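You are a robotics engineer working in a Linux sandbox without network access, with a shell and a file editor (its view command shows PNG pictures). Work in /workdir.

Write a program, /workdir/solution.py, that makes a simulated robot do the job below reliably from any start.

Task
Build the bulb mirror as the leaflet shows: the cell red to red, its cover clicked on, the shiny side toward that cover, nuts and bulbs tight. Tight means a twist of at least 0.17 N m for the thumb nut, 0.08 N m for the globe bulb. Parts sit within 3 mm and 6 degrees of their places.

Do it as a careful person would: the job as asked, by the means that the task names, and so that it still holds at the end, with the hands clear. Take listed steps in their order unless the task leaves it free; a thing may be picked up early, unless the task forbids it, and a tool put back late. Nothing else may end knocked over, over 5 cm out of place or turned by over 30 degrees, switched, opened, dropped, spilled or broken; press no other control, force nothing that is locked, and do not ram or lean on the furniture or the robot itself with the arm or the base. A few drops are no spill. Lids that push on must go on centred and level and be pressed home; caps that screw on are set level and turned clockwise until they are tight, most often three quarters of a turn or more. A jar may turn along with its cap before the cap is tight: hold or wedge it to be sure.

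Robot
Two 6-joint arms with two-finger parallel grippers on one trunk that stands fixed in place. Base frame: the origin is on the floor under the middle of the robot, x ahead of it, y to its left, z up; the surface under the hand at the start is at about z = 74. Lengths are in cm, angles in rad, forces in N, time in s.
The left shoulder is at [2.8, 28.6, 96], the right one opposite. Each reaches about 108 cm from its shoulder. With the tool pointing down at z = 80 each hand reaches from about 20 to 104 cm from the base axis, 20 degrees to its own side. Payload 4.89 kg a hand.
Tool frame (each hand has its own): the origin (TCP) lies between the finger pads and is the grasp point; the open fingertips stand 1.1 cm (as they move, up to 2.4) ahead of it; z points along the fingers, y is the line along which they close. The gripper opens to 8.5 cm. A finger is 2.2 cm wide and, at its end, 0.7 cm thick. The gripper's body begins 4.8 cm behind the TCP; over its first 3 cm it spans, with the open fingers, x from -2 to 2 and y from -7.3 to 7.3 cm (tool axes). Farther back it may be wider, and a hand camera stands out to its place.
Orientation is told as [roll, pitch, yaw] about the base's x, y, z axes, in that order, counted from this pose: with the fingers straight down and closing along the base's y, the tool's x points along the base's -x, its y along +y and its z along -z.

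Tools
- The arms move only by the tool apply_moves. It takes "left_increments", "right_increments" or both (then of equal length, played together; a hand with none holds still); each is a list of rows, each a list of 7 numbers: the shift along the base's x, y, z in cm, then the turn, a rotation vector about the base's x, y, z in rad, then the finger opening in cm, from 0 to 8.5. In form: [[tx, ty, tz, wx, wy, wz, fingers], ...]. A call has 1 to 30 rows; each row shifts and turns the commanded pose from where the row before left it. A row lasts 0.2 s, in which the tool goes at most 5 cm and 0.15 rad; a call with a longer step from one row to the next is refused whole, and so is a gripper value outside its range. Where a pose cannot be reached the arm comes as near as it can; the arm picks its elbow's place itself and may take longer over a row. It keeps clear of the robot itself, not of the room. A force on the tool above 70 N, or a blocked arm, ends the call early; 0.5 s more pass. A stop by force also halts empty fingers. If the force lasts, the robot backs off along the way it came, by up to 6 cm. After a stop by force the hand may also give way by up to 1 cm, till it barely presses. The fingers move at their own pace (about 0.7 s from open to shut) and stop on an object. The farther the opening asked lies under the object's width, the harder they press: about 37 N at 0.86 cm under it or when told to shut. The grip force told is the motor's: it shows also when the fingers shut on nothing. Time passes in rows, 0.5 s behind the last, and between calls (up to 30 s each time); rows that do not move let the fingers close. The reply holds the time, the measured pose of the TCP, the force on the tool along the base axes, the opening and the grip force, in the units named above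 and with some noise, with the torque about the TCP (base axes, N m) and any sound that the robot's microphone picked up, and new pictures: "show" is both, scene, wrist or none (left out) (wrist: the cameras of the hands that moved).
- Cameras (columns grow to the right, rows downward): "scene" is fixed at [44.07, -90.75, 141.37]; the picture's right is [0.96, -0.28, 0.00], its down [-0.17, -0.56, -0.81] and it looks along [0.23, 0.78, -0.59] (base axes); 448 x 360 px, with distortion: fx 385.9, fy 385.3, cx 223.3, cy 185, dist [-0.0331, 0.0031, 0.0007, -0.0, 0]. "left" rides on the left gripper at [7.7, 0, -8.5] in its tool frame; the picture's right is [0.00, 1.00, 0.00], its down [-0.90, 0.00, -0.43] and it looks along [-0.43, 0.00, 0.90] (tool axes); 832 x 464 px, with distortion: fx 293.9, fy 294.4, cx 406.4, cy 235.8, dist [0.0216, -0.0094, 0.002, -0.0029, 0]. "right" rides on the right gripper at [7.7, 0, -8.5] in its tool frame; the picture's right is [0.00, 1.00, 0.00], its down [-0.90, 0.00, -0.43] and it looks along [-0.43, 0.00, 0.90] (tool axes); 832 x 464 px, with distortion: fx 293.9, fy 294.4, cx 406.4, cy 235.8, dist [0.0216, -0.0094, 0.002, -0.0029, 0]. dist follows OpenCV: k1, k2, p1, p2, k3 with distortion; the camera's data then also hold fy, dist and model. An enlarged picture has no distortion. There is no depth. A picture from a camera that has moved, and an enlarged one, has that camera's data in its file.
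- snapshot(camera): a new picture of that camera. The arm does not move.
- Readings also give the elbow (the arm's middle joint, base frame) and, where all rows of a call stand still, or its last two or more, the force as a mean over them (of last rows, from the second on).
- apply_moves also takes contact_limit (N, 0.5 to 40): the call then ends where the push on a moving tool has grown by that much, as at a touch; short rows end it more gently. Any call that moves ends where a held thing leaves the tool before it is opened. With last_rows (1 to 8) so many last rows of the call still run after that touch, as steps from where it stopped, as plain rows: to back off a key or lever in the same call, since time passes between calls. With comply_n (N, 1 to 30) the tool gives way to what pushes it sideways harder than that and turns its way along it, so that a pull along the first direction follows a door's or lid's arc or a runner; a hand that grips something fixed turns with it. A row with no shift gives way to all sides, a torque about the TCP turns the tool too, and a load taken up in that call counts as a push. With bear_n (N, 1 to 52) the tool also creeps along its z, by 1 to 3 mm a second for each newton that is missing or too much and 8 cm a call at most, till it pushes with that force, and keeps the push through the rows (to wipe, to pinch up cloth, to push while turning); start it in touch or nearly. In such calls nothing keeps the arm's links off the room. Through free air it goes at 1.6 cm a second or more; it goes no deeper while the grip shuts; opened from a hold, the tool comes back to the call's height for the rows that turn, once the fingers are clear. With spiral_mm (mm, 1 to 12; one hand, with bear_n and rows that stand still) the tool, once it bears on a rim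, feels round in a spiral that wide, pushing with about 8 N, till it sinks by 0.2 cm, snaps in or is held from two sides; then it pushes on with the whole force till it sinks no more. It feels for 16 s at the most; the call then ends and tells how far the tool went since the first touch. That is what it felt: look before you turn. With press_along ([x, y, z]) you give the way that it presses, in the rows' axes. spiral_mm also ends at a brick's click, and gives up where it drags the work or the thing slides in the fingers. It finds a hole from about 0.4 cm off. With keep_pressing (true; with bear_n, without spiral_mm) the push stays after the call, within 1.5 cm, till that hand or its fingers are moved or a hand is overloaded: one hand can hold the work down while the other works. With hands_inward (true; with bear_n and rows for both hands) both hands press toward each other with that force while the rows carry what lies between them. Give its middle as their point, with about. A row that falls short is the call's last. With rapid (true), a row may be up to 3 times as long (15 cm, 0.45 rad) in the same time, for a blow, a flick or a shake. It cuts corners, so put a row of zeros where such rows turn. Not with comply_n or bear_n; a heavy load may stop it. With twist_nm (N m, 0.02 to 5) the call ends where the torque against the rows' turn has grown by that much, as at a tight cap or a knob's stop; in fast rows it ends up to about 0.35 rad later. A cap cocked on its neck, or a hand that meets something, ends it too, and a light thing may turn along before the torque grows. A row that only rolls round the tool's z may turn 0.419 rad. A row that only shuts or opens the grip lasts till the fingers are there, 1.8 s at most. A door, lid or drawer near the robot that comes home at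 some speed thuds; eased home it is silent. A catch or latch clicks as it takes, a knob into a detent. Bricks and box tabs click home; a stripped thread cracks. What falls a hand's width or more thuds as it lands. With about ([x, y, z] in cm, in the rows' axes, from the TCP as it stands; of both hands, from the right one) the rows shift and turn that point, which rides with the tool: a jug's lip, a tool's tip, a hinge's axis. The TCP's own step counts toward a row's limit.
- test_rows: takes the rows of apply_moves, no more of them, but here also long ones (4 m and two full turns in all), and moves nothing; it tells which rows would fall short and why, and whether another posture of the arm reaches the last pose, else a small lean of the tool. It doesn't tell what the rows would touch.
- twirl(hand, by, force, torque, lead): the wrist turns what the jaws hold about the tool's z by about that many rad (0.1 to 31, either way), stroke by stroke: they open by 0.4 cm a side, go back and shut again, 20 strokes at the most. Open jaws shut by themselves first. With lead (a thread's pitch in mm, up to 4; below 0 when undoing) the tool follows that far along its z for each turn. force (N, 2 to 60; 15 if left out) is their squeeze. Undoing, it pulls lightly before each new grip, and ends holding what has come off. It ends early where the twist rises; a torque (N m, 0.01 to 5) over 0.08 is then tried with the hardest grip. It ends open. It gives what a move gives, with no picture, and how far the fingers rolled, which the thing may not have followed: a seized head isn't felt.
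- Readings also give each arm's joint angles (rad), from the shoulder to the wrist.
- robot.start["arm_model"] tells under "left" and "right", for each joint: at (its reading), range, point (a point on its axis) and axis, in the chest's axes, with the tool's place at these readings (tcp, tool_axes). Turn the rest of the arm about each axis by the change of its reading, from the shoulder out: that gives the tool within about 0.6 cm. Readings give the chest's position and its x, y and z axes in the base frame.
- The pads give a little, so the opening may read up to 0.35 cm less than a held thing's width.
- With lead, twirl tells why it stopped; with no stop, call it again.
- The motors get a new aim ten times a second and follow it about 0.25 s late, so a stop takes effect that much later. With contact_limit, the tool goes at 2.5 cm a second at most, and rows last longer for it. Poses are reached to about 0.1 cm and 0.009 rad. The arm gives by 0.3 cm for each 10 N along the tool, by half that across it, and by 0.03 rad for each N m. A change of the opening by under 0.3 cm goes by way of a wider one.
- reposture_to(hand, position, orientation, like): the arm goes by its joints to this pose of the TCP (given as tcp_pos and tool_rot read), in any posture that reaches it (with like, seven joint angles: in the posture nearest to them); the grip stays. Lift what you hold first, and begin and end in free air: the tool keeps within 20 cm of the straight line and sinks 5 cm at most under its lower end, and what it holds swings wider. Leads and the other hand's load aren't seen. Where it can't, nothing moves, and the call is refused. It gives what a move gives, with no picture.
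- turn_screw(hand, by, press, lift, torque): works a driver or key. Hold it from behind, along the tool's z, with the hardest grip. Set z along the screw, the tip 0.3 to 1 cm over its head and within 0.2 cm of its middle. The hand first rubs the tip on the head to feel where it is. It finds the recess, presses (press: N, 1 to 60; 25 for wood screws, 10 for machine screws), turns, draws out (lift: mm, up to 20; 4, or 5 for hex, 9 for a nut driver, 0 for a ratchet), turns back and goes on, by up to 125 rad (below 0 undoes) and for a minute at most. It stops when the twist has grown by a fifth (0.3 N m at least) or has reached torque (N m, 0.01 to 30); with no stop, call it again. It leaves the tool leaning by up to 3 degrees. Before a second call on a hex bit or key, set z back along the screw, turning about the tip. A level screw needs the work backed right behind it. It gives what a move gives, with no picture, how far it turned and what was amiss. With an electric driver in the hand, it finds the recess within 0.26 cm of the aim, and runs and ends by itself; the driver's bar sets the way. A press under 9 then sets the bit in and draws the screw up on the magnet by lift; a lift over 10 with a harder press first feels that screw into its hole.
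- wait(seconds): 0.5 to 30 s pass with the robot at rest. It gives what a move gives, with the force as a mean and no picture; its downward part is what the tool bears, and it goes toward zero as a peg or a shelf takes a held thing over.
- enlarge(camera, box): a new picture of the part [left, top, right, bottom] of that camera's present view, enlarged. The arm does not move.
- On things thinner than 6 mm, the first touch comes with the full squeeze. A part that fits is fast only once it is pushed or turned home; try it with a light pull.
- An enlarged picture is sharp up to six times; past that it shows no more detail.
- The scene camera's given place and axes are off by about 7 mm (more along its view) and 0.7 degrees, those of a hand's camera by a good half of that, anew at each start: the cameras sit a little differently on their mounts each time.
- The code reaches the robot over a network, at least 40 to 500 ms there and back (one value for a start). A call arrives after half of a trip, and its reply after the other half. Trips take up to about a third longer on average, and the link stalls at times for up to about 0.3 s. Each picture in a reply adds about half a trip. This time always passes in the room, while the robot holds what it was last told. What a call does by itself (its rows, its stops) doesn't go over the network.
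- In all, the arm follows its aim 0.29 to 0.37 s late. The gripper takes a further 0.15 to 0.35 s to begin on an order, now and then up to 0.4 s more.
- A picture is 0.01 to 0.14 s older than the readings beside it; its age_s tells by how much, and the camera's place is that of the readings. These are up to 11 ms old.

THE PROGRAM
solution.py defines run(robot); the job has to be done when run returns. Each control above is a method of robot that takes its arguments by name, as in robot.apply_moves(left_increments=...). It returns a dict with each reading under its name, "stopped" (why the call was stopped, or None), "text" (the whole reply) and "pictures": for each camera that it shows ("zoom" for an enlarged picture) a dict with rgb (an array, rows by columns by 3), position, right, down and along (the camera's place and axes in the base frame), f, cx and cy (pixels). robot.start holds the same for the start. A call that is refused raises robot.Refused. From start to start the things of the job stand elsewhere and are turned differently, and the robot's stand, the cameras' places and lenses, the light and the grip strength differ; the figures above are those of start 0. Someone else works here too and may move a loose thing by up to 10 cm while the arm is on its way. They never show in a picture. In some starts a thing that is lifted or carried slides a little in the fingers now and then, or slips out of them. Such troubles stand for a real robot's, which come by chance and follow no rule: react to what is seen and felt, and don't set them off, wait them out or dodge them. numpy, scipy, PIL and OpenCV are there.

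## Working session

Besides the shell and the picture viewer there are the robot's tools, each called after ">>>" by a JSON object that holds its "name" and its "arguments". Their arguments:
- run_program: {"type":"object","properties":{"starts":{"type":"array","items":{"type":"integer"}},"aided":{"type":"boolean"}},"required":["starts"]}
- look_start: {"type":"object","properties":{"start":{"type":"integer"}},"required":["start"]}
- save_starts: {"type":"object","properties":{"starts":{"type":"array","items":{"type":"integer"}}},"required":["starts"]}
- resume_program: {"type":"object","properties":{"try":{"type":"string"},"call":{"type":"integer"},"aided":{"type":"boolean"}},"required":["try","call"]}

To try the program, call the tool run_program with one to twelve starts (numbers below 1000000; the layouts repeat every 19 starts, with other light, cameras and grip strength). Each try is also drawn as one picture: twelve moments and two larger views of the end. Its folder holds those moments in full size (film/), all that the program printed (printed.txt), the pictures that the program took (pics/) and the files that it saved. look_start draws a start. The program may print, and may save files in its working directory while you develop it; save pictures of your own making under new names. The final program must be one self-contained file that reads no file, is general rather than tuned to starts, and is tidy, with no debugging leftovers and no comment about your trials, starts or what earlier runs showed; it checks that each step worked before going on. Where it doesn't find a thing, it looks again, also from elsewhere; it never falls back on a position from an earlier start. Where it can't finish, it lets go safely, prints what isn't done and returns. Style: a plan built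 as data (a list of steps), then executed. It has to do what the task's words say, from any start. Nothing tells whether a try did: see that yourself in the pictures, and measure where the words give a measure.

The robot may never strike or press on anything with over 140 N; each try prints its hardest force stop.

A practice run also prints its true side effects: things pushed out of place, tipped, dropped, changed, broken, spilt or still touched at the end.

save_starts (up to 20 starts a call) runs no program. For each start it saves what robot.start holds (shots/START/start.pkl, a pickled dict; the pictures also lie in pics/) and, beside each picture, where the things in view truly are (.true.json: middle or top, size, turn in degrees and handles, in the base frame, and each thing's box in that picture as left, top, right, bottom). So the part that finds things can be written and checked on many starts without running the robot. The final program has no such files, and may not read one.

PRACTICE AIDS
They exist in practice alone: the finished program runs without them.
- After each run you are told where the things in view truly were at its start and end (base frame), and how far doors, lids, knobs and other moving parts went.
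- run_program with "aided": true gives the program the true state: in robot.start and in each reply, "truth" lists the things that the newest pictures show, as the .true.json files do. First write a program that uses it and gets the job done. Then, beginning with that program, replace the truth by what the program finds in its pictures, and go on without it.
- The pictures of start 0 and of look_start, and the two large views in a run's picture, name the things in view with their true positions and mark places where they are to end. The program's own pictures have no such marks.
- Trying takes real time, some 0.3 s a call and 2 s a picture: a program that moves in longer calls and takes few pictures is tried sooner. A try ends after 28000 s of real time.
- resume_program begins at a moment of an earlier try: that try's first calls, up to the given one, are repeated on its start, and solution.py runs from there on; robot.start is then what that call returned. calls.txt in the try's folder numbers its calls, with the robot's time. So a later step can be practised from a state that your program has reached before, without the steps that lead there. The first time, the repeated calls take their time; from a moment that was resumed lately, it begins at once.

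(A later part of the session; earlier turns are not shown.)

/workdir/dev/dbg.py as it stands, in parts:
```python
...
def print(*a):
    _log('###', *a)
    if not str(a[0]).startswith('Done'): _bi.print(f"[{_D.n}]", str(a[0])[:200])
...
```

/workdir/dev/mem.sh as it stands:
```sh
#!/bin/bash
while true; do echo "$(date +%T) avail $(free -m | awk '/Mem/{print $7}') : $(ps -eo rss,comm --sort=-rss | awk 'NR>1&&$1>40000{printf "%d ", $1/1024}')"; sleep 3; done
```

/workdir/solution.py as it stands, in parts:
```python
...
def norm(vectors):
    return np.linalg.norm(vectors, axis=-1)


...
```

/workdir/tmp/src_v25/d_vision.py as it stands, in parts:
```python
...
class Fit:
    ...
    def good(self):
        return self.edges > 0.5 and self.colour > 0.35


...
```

View /workdir/runs/031_start100/film.png

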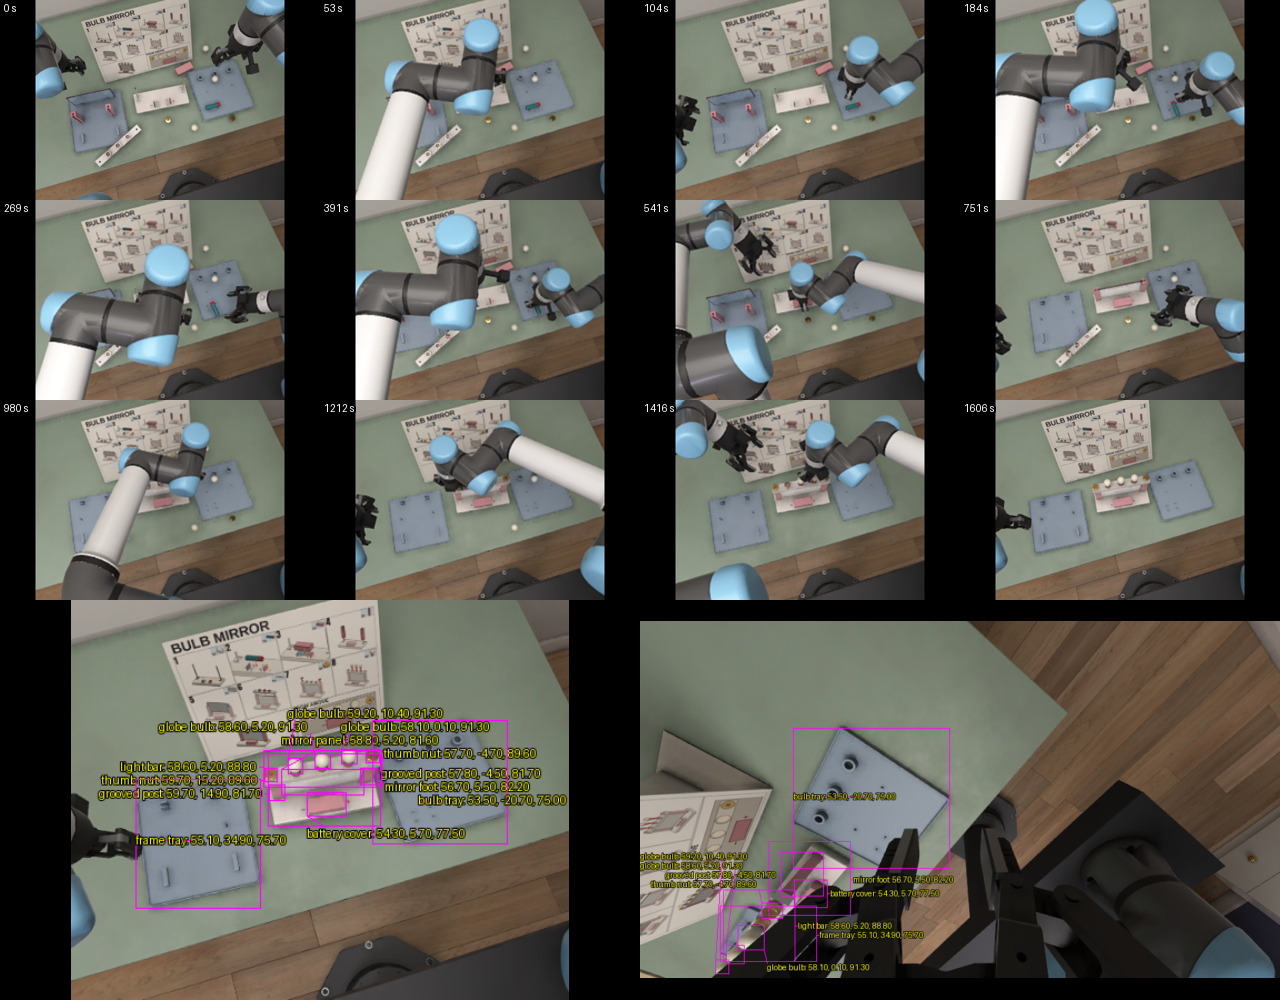

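```bash
cd /workdir; export OMP_NUM_THREADS=1; cat > dev/cellpics.py <<'E'
"for each run: the zoom pictures that show most teal (cell) together with much white (foot), last before the cover"
import sys,glob,cv2,numpy as np
rows=[]
for r in sys.argv[1:]:
    fs=sorted(glob.glob(f'/workdir/runs/{r}/pics/*_zoom.png'))[:90]; good=[]
    for f in fs:
        im=cv2.imread(f).astype(float); b,g,rr=im[...,0],im[...,1],im[...,2]
        teal=((rr<.6*g)&(b>.85*g)&(g>45)).mean()
        if teal>.004: good.append(f)
    ims=[]
    for f in good[-6:][::2]:
        im=cv2.resize(cv2.imread(f),(500,278),interpolation=cv2.INTER_AREA); cv2.putText(im,r[4:]+' '+f[-12:-9],(5,20),0,.6,(0,255,255),2); ims.append(im)
    rows.append(np.hstack(ims))
cv2.imwrite('/workdir/tmp/a.png',np.vstack(rows))
E
python dev/cellpics.py 031_start100 031_start123 031_start125 031_start127
```

```text
(no output)
```

View /workdir/tmp/a.png

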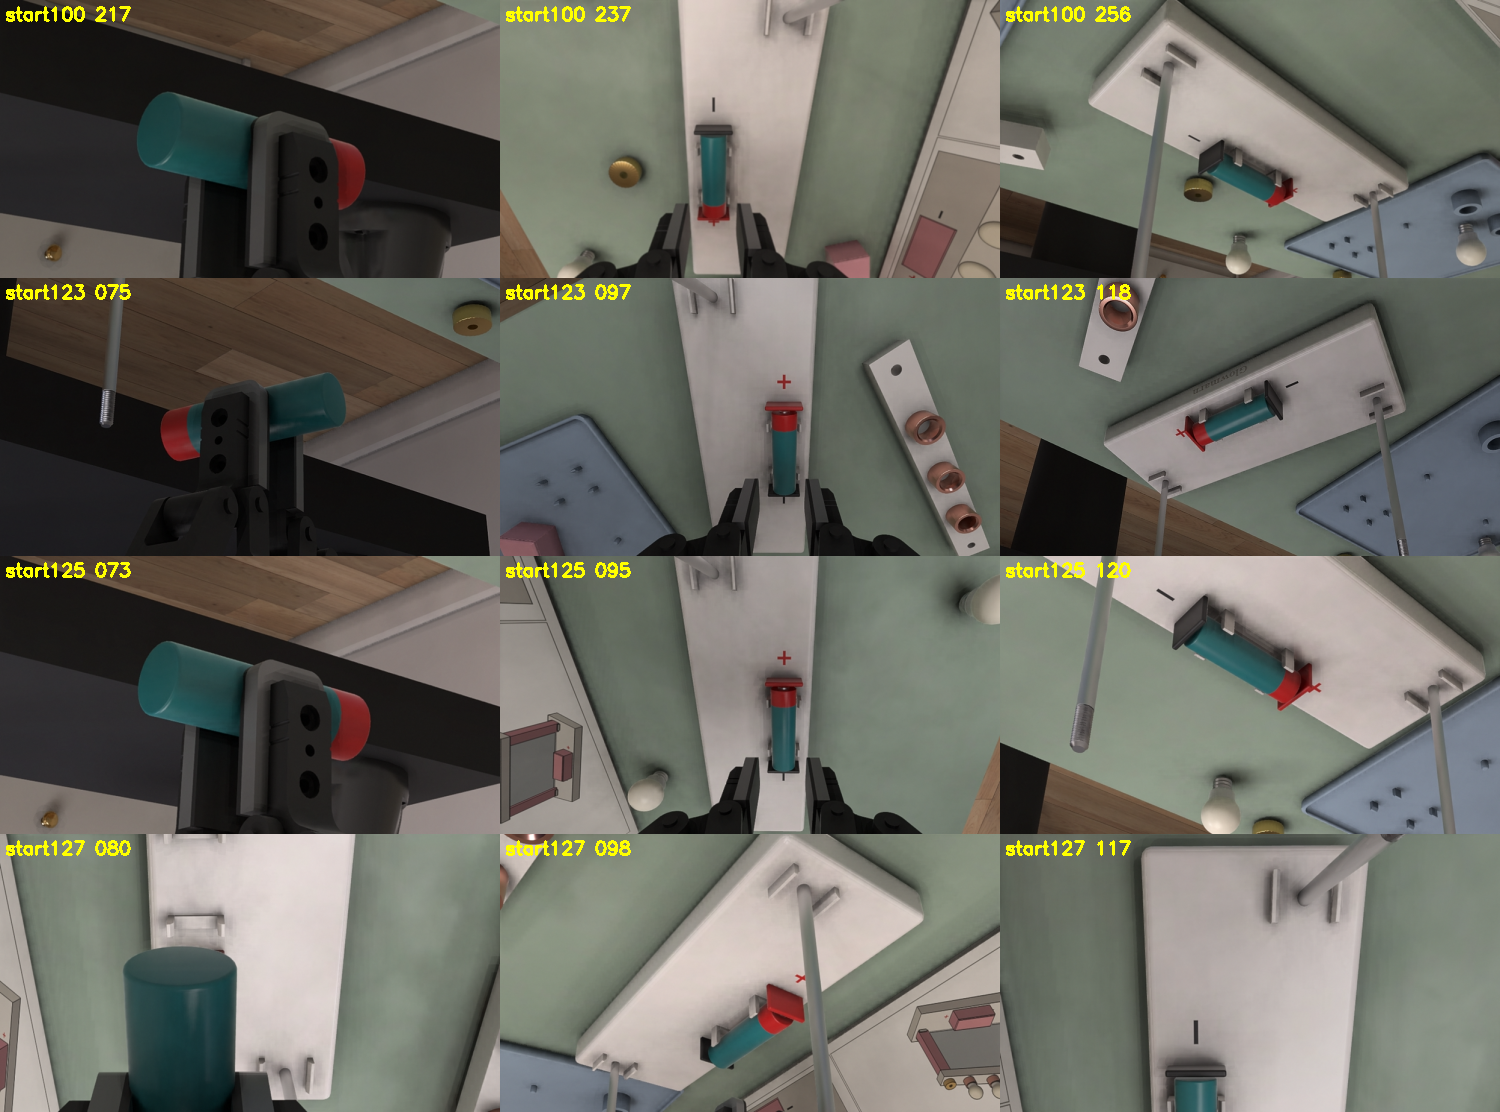

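```bash
cd /workdir; export OMP_NUM_THREADS=1; python - <<'E'
import glob,cv2,numpy as np
ims=[]
for s in (98,99,100,101,102,115,122,123,125,127,129,133):
    im=cv2.imread(sorted(glob.glob(f'runs/031_start{s}/film/*.png'))[-1]); im=cv2.resize(im,(448,360)); cv2.putText(im,str(s),(5,20),0,.7,(0,255,255),2); ims.append(im)
cv2.imwrite('tmp/a.png',np.vstack([np.hstack(ims[k:k+4]) for k in (0,4,8)]))
ims=[]
for n in ('063','097','101','111','113','139','141','148','152','179','181','189'):
    im=cv2.resize(cv2.imread(f'runs/031_start100/pics/{n}_zoom.png'),(500,278),interpolation=cv2.INTER_AREA); cv2.putText(im,n,(5,20),0,.6,(0,255,255),2); ims.append(im)
cv2.imwrite('tmp/d.png',np.vstack([np.hstack(ims[k:k+3]) for k in (0,3,6,9)]))
E
grep -n "def tray_model" -A28 src/b_models.py; cat src/g_planning.py | sed -n 75,172p
```

```text
299:def tray_model(furniture):
300-    model = Model(0.5)
301-    model.solid([-12, -12, 0], [12, 12, 0.5])
302-    for side in (-1, 1):
303-        model.solid([11.5 * side, -12, 0], [12 * side, 12, 0.9])
304-        model.solid([-12, 11.5 * side, 0], [12, 12 * side, 0.9])
305-        model.line([12 * side, -11.3, 0.7], [12 * side, 11.3, 0.7], EZ)
306-        model.line([-11.3, 12 * side, 0.7], [11.3, 12 * side, 0.7], EZ)
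307-        if furniture == "cups":
308-            model.solid([6.1 * side - 0.3, 0.3, 0.5], [6.1 * side + 0.3, 0.9, 1.6], ROD)
309-            for y in (-7.8, -5.6):
310-                model.solid([2.05 * side - 6.15, y, 0.5], [2.05 * side - 5.85, y + 0.2, 1.1])
311-        else:
312-            model.box([7.2 * side, -8.3, 0.5], [8.2 * side, -4.1, 1.5], standing=True)
313-            model.solid([4.6 * side, 8.6, 0.5], [6.4 * side, 9.8, 3.5])
314-    for x in (-7.2, 0, 7.2) if furniture == "cups" else ():
315-        model.rod(x, 7.7, 0.5, 2, 1.2, [1])
316-        model.ring(np.array([x, 7.7, 2]), 0.85, EZ, count=12)
317-    model.paint("tray", lattice(np.linspace(-11, 11, 5), np.linspace(-11, 11, 5), [0.5]))
318-    return model
319-
320-
def knowledge(view, things, others, spread):
    """How much a view would tell about the things' pose, as an information matrix in units of its spread."""
    points, _, out, outer = visible_edges(view, things, others)
    edges = Edges(points, out, outer, np.zeros(len(points)), outer, 0.04)
    slopes = edges.slopes(frame(things[0].middle)) * spread
    return edges.weight * slopes.T @ slopes


@lru_cache(maxsize=None)
def pinches(kind, hold):
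    """The tool's poses on a part, in the part's frame, that keep the open hand clear of it; and what each costs."""
    poses, costs = [], []
    asides, flips = {hold.aside, -hold.aside}, (1,) if kind.alike is ANY_SPIN else (1, -1)
    for (rank, depth), aside, flip, angle in product(enumerate(hold.depths), asides, flips, range(0, 360, 10)):
        across = flip * np.eye(3)[hold.across]
        ahead = turned(across, angle)[:3, :3] @ -EZ
        axes = np.c_[np.cross(across, ahead), across, ahead]
        poses.append(frame(hold.point, axes) @ frame((aside, 0, depth - tip_reach(hold.width))))
        costs.append(hold.cost + 0.25 * rank)
    poses = np.array(poses)
    clear = hand_room(Solids([(kind.model, UPRIGHT)]), backed_off(poses, (0, 2, 4)), min(8.5, hold.width + 0.7)).min(1) > 0.1
    return poses[clear], np.array(costs)[clear]


def placing_room(hand, obstacles, tools, width, rise):
    """How much room a hand has to come down from rise cm above each pose, to open there, and to draw back."""
    descent = shifted(tools[:, None], np.linspace(0, rise, 6)[:, None] ** 2 / rise * EZ)
    return np.minimum.reduce([hand_room(obstacles, descent, width).min(1),
                              hand_room(obstacles, backed_off(tools, (0, 1.5, 3.5, 6)), min(8.5, width + 0.8)).min(1),
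                              hand.arm_room(obstacles, backed_off(tools, (0, 6))).min(1),
                              hand.arm_room(obstacles, shifted(tools, (rise + 2.4) * EZ))])


@dataclass
class Grasp:
    cost: float
    hand: Hand
    hold: Hold
    opening: float
    tool: np.ndarray  # in the part's frame, as the part lies
    target: np.ndarray  # the part's pose at which it is let go


def approaches(scene, obstacles, picks, width):
    """What it costs to bring the open fingers to each pose, and how far they open for it: not at all where they do not fit."""
    costs, openings = lean(picks) + np.abs(picks[:, 2, 1]), np.zeros(len(picks))
    for _, pose in scene.tried:
        costs += 0.4 * ((norm(picks[:, :3, 3] - pose[:3, 3]) < 0.6) & (norm(rotvec(picks @ inverse(pose))) < 0.3))
    fitting = hand_room(obstacles, picks, width) > 0.1
    for extra, penalty in ((1.5, 0), (0.7, 0.3)):
        untried, opening = np.flatnonzero(fitting & (openings == 0)), min(8.5, width + extra)
        if len(untried):
            room = hand_room(obstacles, backed_off(picks[untried], (0, 0.9, 2.5, 4.5, 7)), opening)
            openings[untried] = opening * (room.min(1) > 0.12)
            costs[untried] += (penalty + 0.6 * np.maximum(0, 1 - room[:, 1:].min(1))) * (room.min(1) > 0.12)
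    return costs, openings


def plan_grasp(scene, hands, part, source, targets, rise):
    """The best way to pick a part up from a pose so that it can be lowered, from rise cm above, to one of the target poses.

    Each pinch can be made, and let go, from any side on which the part is alike."""
    kind, obstacles, plans = part.kind, scene.obstacles([part]), []
    for hold in kind.holds:
        if plans and min(plan.cost for plan in plans) < hold.cost + 0.2:
            break
        ways, prices = pinches(kind, hold)
        tools, places = np.array(kind.alike)[:, None] @ ways, np.array(targets)[:, None] @ ways
        placeable = (lean(places) < 0.9) & (np.abs(places[..., 2, 1]) < 0.2)
        placeable[placeable] = places[placeable][:, 2, 3] - hang(places[placeable], hand_skin(hold.width)[0]) > TABLE + 0.1
        turn, way = np.nonzero((lean(source @ tools) < 1.08) & placeable.any(0))
        if not len(way):
            continue
        tools = tools[turn, way]
        picks = source @ tools
        costs, openings = approaches(scene, obstacles, picks, hold.width)
        for hand in hands if openings.any() else ():
            usable = openings > 0
            usable[usable] = np.minimum(hand.arm_room(obstacles, backed_off(picks[usable], (0, 6.5))).min(1),
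                                        hand.arm_room(obstacles, shifted(picks[usable], 12 * EZ))) > 0.5
            side = 0.012 * abs(source[1, 3] - hand.arm.points[0, 1])
            side += 0.3 * sum(who is hand and norm(pose[:3, 3] - picks[:, :3, 3]).min() < 1 for who, pose in scene.tried)
            effort = np.where(usable, prices[way] + costs + side + 0.03 * np.abs(hand.arm.roll(picks)), np.inf)
            best = np.where(way == np.arange(len(ways))[:, None], effort, np.inf).argmin(1)
            total = np.where(placeable & (way[best] == np.arange(len(ways))), effort[best] + 1.5 * lean(places), np.inf)
            order = np.argsort(total, axis=None)[:min(720, np.isfinite(total).sum())]
            for first in range(0, len(order), 60):
                chosen = np.unravel_index(order[first:first + 60], total.shape)
                ends, pick = places[chosen], best[chosen[1]]
                room = placing_room(hand, obstacles, ends, hold.width, rise)
                cost = total[chosen] + 0.5 * np.maximum(0, 1 - room) + 0.03 * np.abs(hand.arm.roll(ends))
                plans += [Grasp(cost[k], hand, hold, openings[pick[k]], tools[pick[k]], ends[k] @ inverse(tools[pick[k]]))
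                          for k in np.flatnonzero(room > 0.1)]
                if (room > 0.1).any():
                    break
    return min(plans, key=lambda plan: plan.cost, default=None)
```

View /workdir/tmp/a.png

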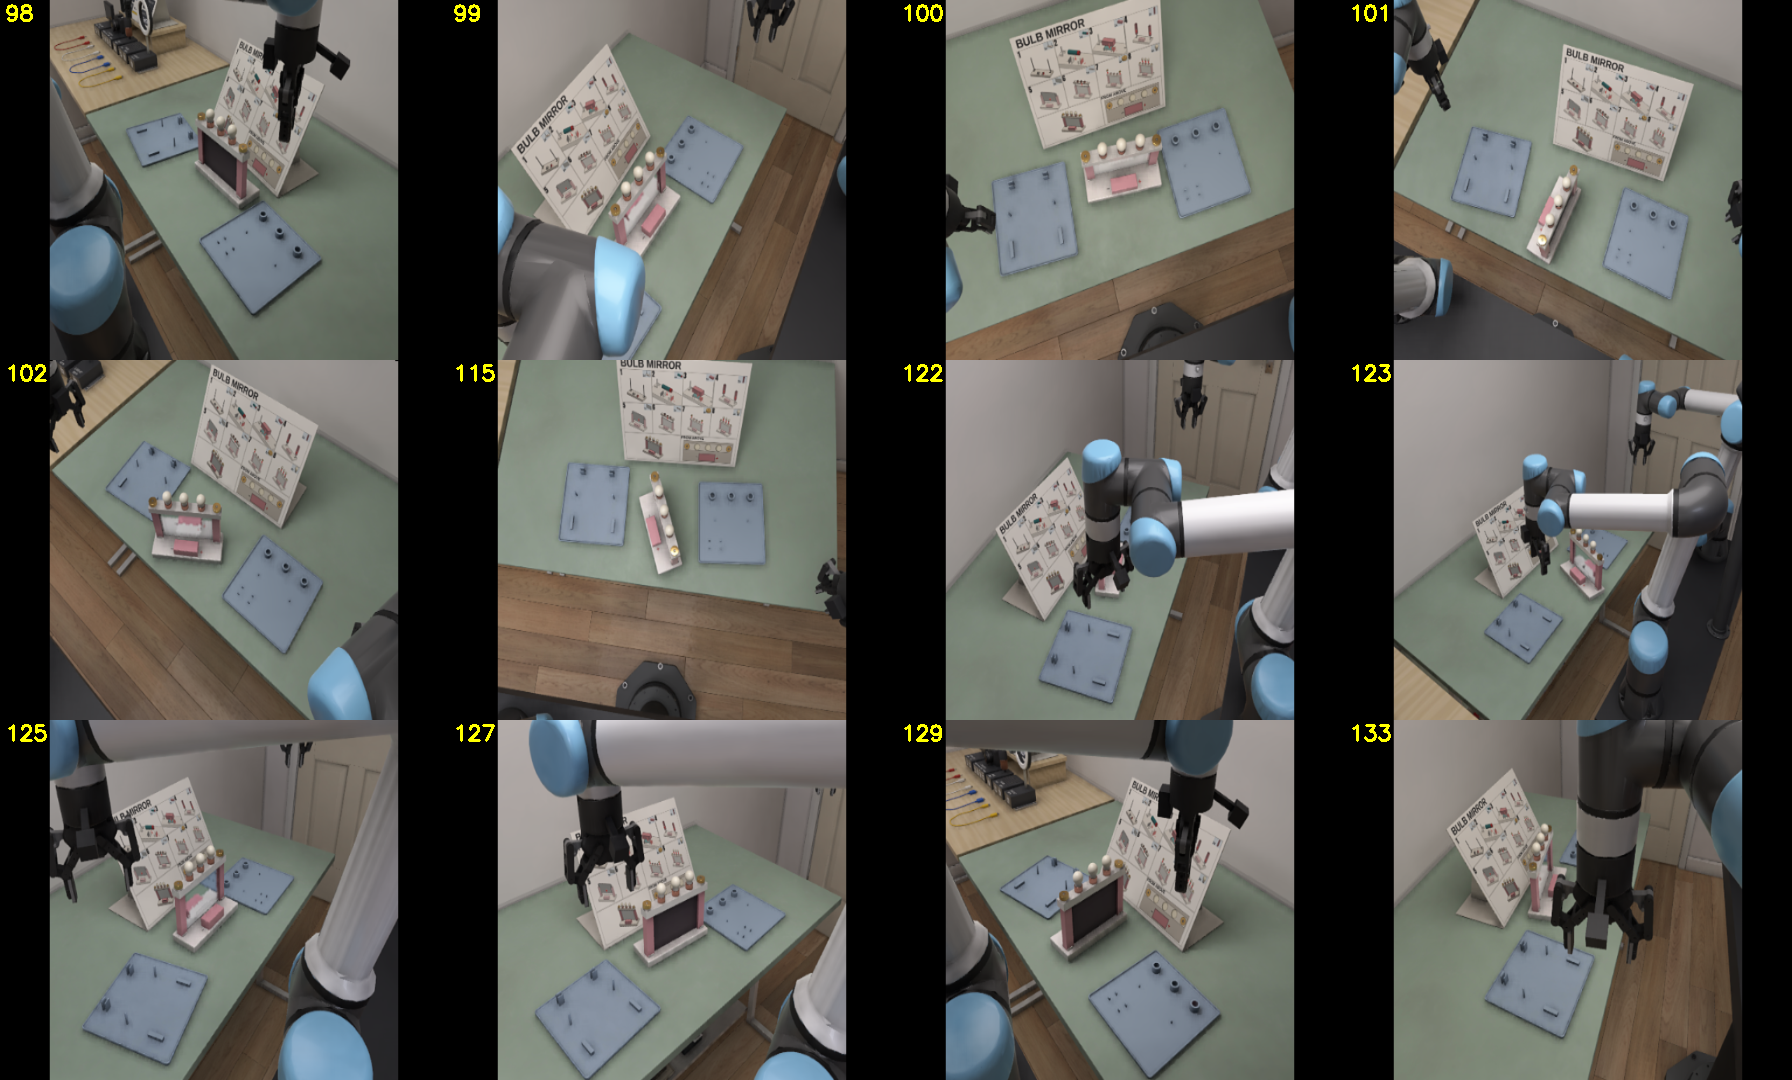

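View /workdir/tmp/d.png

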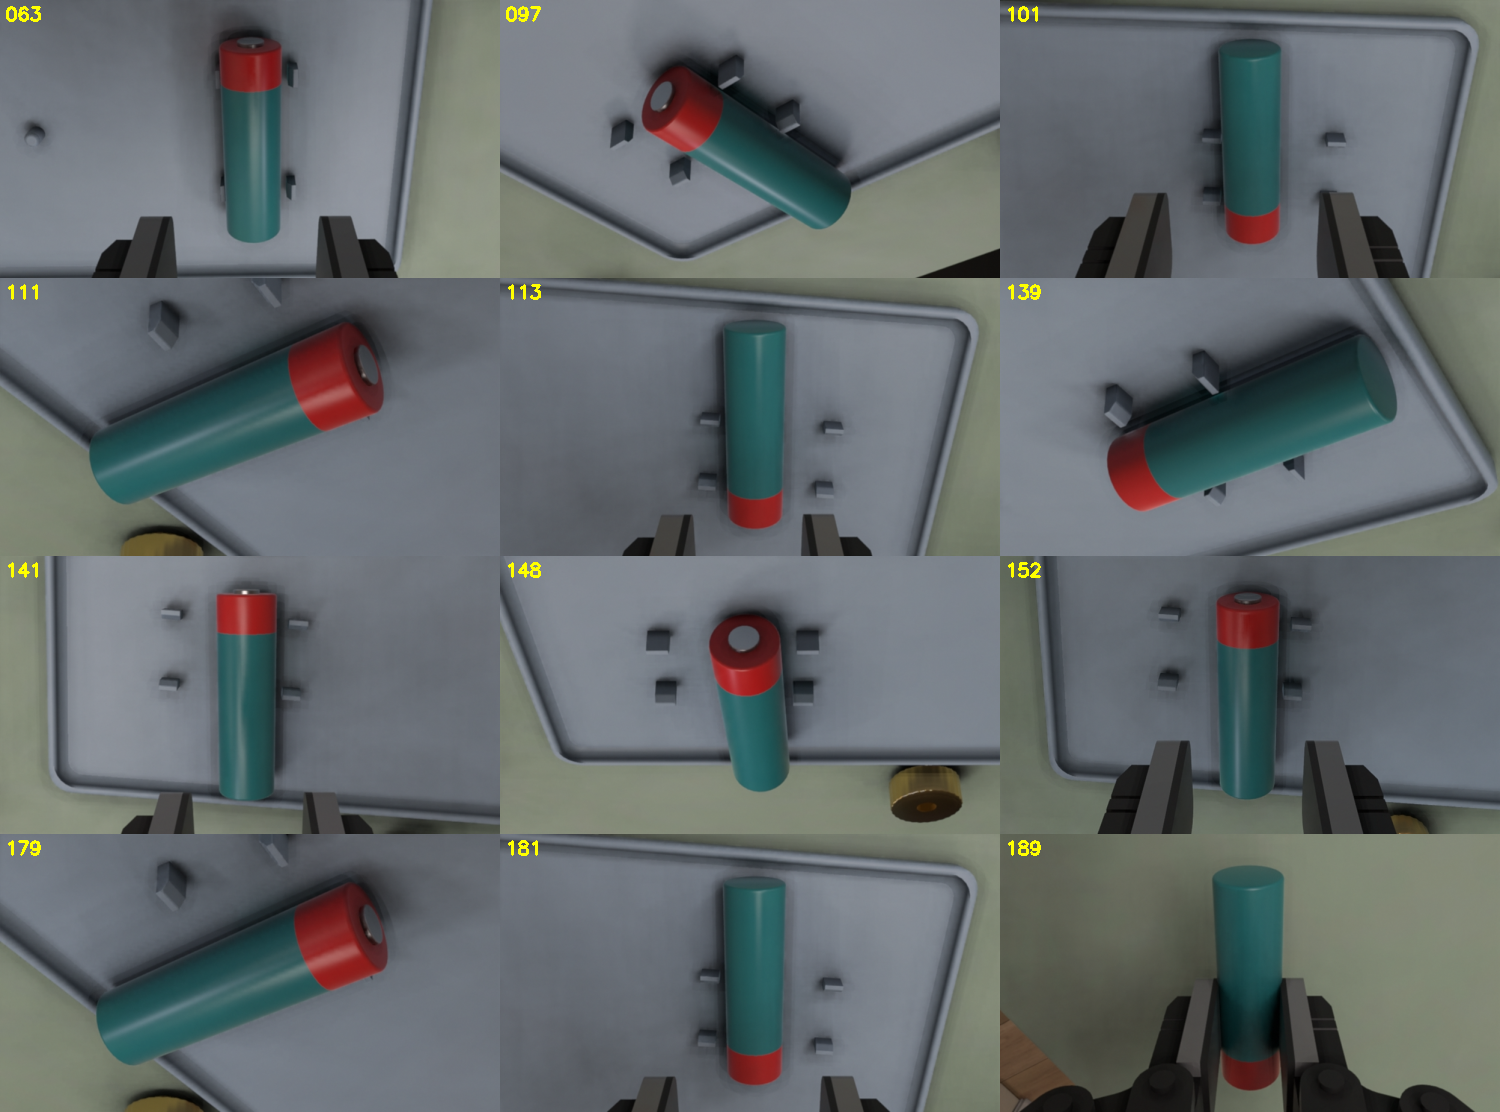

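```bash
cd /workdir; pkill -f dev/mem.sh; python - <<'E'
import numpy as np
# true end poses: foot x y yaw | post x y yaw (2) | panel | bar | cover | nuts x y (2) | bulbs x y (3)
T={98:"56.1 -10.2 94|54.8 -20.1 94|53.4 -.5 -86|54.1 -10.3 94|54 -10.5 94|58.5 -10.1 -86|53.4 -.4|54.8 -20.4|54 -10.5|54.4 -15.6|53.6 -5.3",
99:"61.2 2 -93|63.6 11.7 -93|62.8 -7.9 87|63.3 2 -92|63.3 1.9 87|58.8 2.1 87|62.8 -8.1|63.7 11.9|63.3 1.9|63.5 7.1|63 -3.3",
100:"56.7 5.5 -96|59.7 14.9 -96|57.8 -4.5 82|58.8 5.2 -96|58.6 5.2 -96|54.3 5.7 -96|59.7 15.2|57.7 -4.7|58.1 .1|58.6 5.2|59.2 10.4",
101:"42.4 5.4 174|51.9 2.4 173|32.4 4.5 -6|42.1 3.5 174|42.2 3.4 174|42.7 7.8 -6|52.1 2.3|32.3 4.5|42.2 3.4|37.1 4|47.4 2.8",
102:"61.3 14.1 -57|57.7 23.5 -57|68.3 7 121|63 15.3 -57|63.1 15.2 123|59.3 12.8 123|68.4 6.8|57.6 23.6|65.9 10.8|63.1 15.2|60.3 19.6",
115:"64.8 1.9 -155|74.5 4.3 -155|56.8 -4 25|65.7 .2 -155|65.7 .1 -155|63.8 4.1 -155|74.7 4.3|56.6 -4.1|70.4 2.3|60.9 -2.1|65.7 .1",
122:"64.8 .3 -75|64.3 10.3 -75|69.1 -8.7 104|66.7 .8 -75|66.8 .8 -75|62.4 -.3 -75|69.2 -8.9|64.2 10.5|65.5 5.8|66.8 .8|68.1 -4.3",
123:"53.5 3.3 159|61.9 -2 159|43.6 5 -21|52.7 1.5 159|52.8 1.4 159|54.4 5.6 -21|62.1 -2.1|43.4 5|48 3.3|52.8 1.4|57.7 -.5",
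125:"56.3 1 -92|58.7 10.7 -92|58 -8.9 88|58.3 .8 -92|58.4 .9 -92|53.9 1.1 88|58 -9|58.6 11|58.2 -4.3|58.4 .9|58.6 6.1",
127:"65.2 11.2 85|62.4 1.6 85|64 21.2 -93|63.3 11.4 85|63.1 11.3 -95|67.6 11 -95|64 21.3|62.4 1.4|63.5 16.5|62.7 6.1|63.1 11.3",
129:"49.5 -6.3 -174|59.5 -7.3 -174|40 -9.3 6|49.8 -8.4 -174|49.7 -8.3 -174|49.3 -3.9 6|39.8 -9.3|59.7 -7.2|49.7 -8.3|54.9 -7.7|44.6 -8.8",
133:"78.1 -7.2 -82|78.7 2.8 -82|81.5 -16.5 98|80.1 -6.9 -82|80.1 -6.9 -82|75.7 -7.5 98|81.5 -16.8|78.7 3|80.1 -6.9|80.9 -12|79.4 -1.7"}
S=[[(9.8,2),(-9.8,2)]]*2+[[(0,2)]]*2+[[(0,-2.4)]]+[[(10,2),(-10,2)]]*2+[[(0,2),(5.2,2),(-5.2,2)]]*3
for s,t in T.items():
    f,*P=[np.array(p.split(),float) for p in t.split('|')]; a=np.radians(f[2]); R=np.array([[np.cos(a),np.sin(a)],[-np.sin(a),np.cos(a)]])
    d=[np.linalg.norm(np.array(q)-R@(p[:2]-f[:2]),axis=1).min() for p,q in zip(P,S)]
    print(s,'worst mm %.1f'%(10*max(d)),'worst deg',max(abs((p[2]-f[2]+90)%180-90) for p in P[:5]),'panel vs foot',P[2][2]-f[2])
E
cmp solution.py runs/031_start133/solution.py && echo "file = the one tried"; grep -nE "open\(|pickle|truth|/workdir|import os|TODO|debug|start [0-9]|run [0-9]" solution.py; grep -h tightened runs/031_*/printed.txt | sort | uniq -c | awk '{print $3,$7}' | sort -u | tr '\n' ';'
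```

```text
98 worst mm 2.1 worst deg 0.0 panel vs foot 0.0
99 worst mm 1.5 worst deg 1.0 panel vs foot 1.0
100 worst mm 1.4 worst deg 2.0 panel vs foot 0.0
101 worst mm 1.3 worst deg 1.0 panel vs foot 0.0
102 worst mm 1.6 worst deg 2.0 panel vs foot 0.0
115 worst mm 1.3 worst deg 0.0 panel vs foot 0.0
122 worst mm 1.8 worst deg 1.0 panel vs foot 0.0
123 worst mm 1.1 worst deg 0.0 panel vs foot 0.0
125 worst mm 1.3 worst deg 0.0 panel vs foot 0.0
127 worst mm 1.7 worst deg 2.0 panel vs foot 0.0
129 worst mm 1.4 worst deg 0.0 panel vs foot 0.0
133 worst mm 1.4 worst deg 0.0 panel vs foot 0.0
file = the one tried
bulb 0.11;bulb 0.12;bulb 0.13;bulb 0.14;bulb 0.15;nut 0.23;nut 0.24;nut 0.25;nut 0.26;nut 0.27;
```

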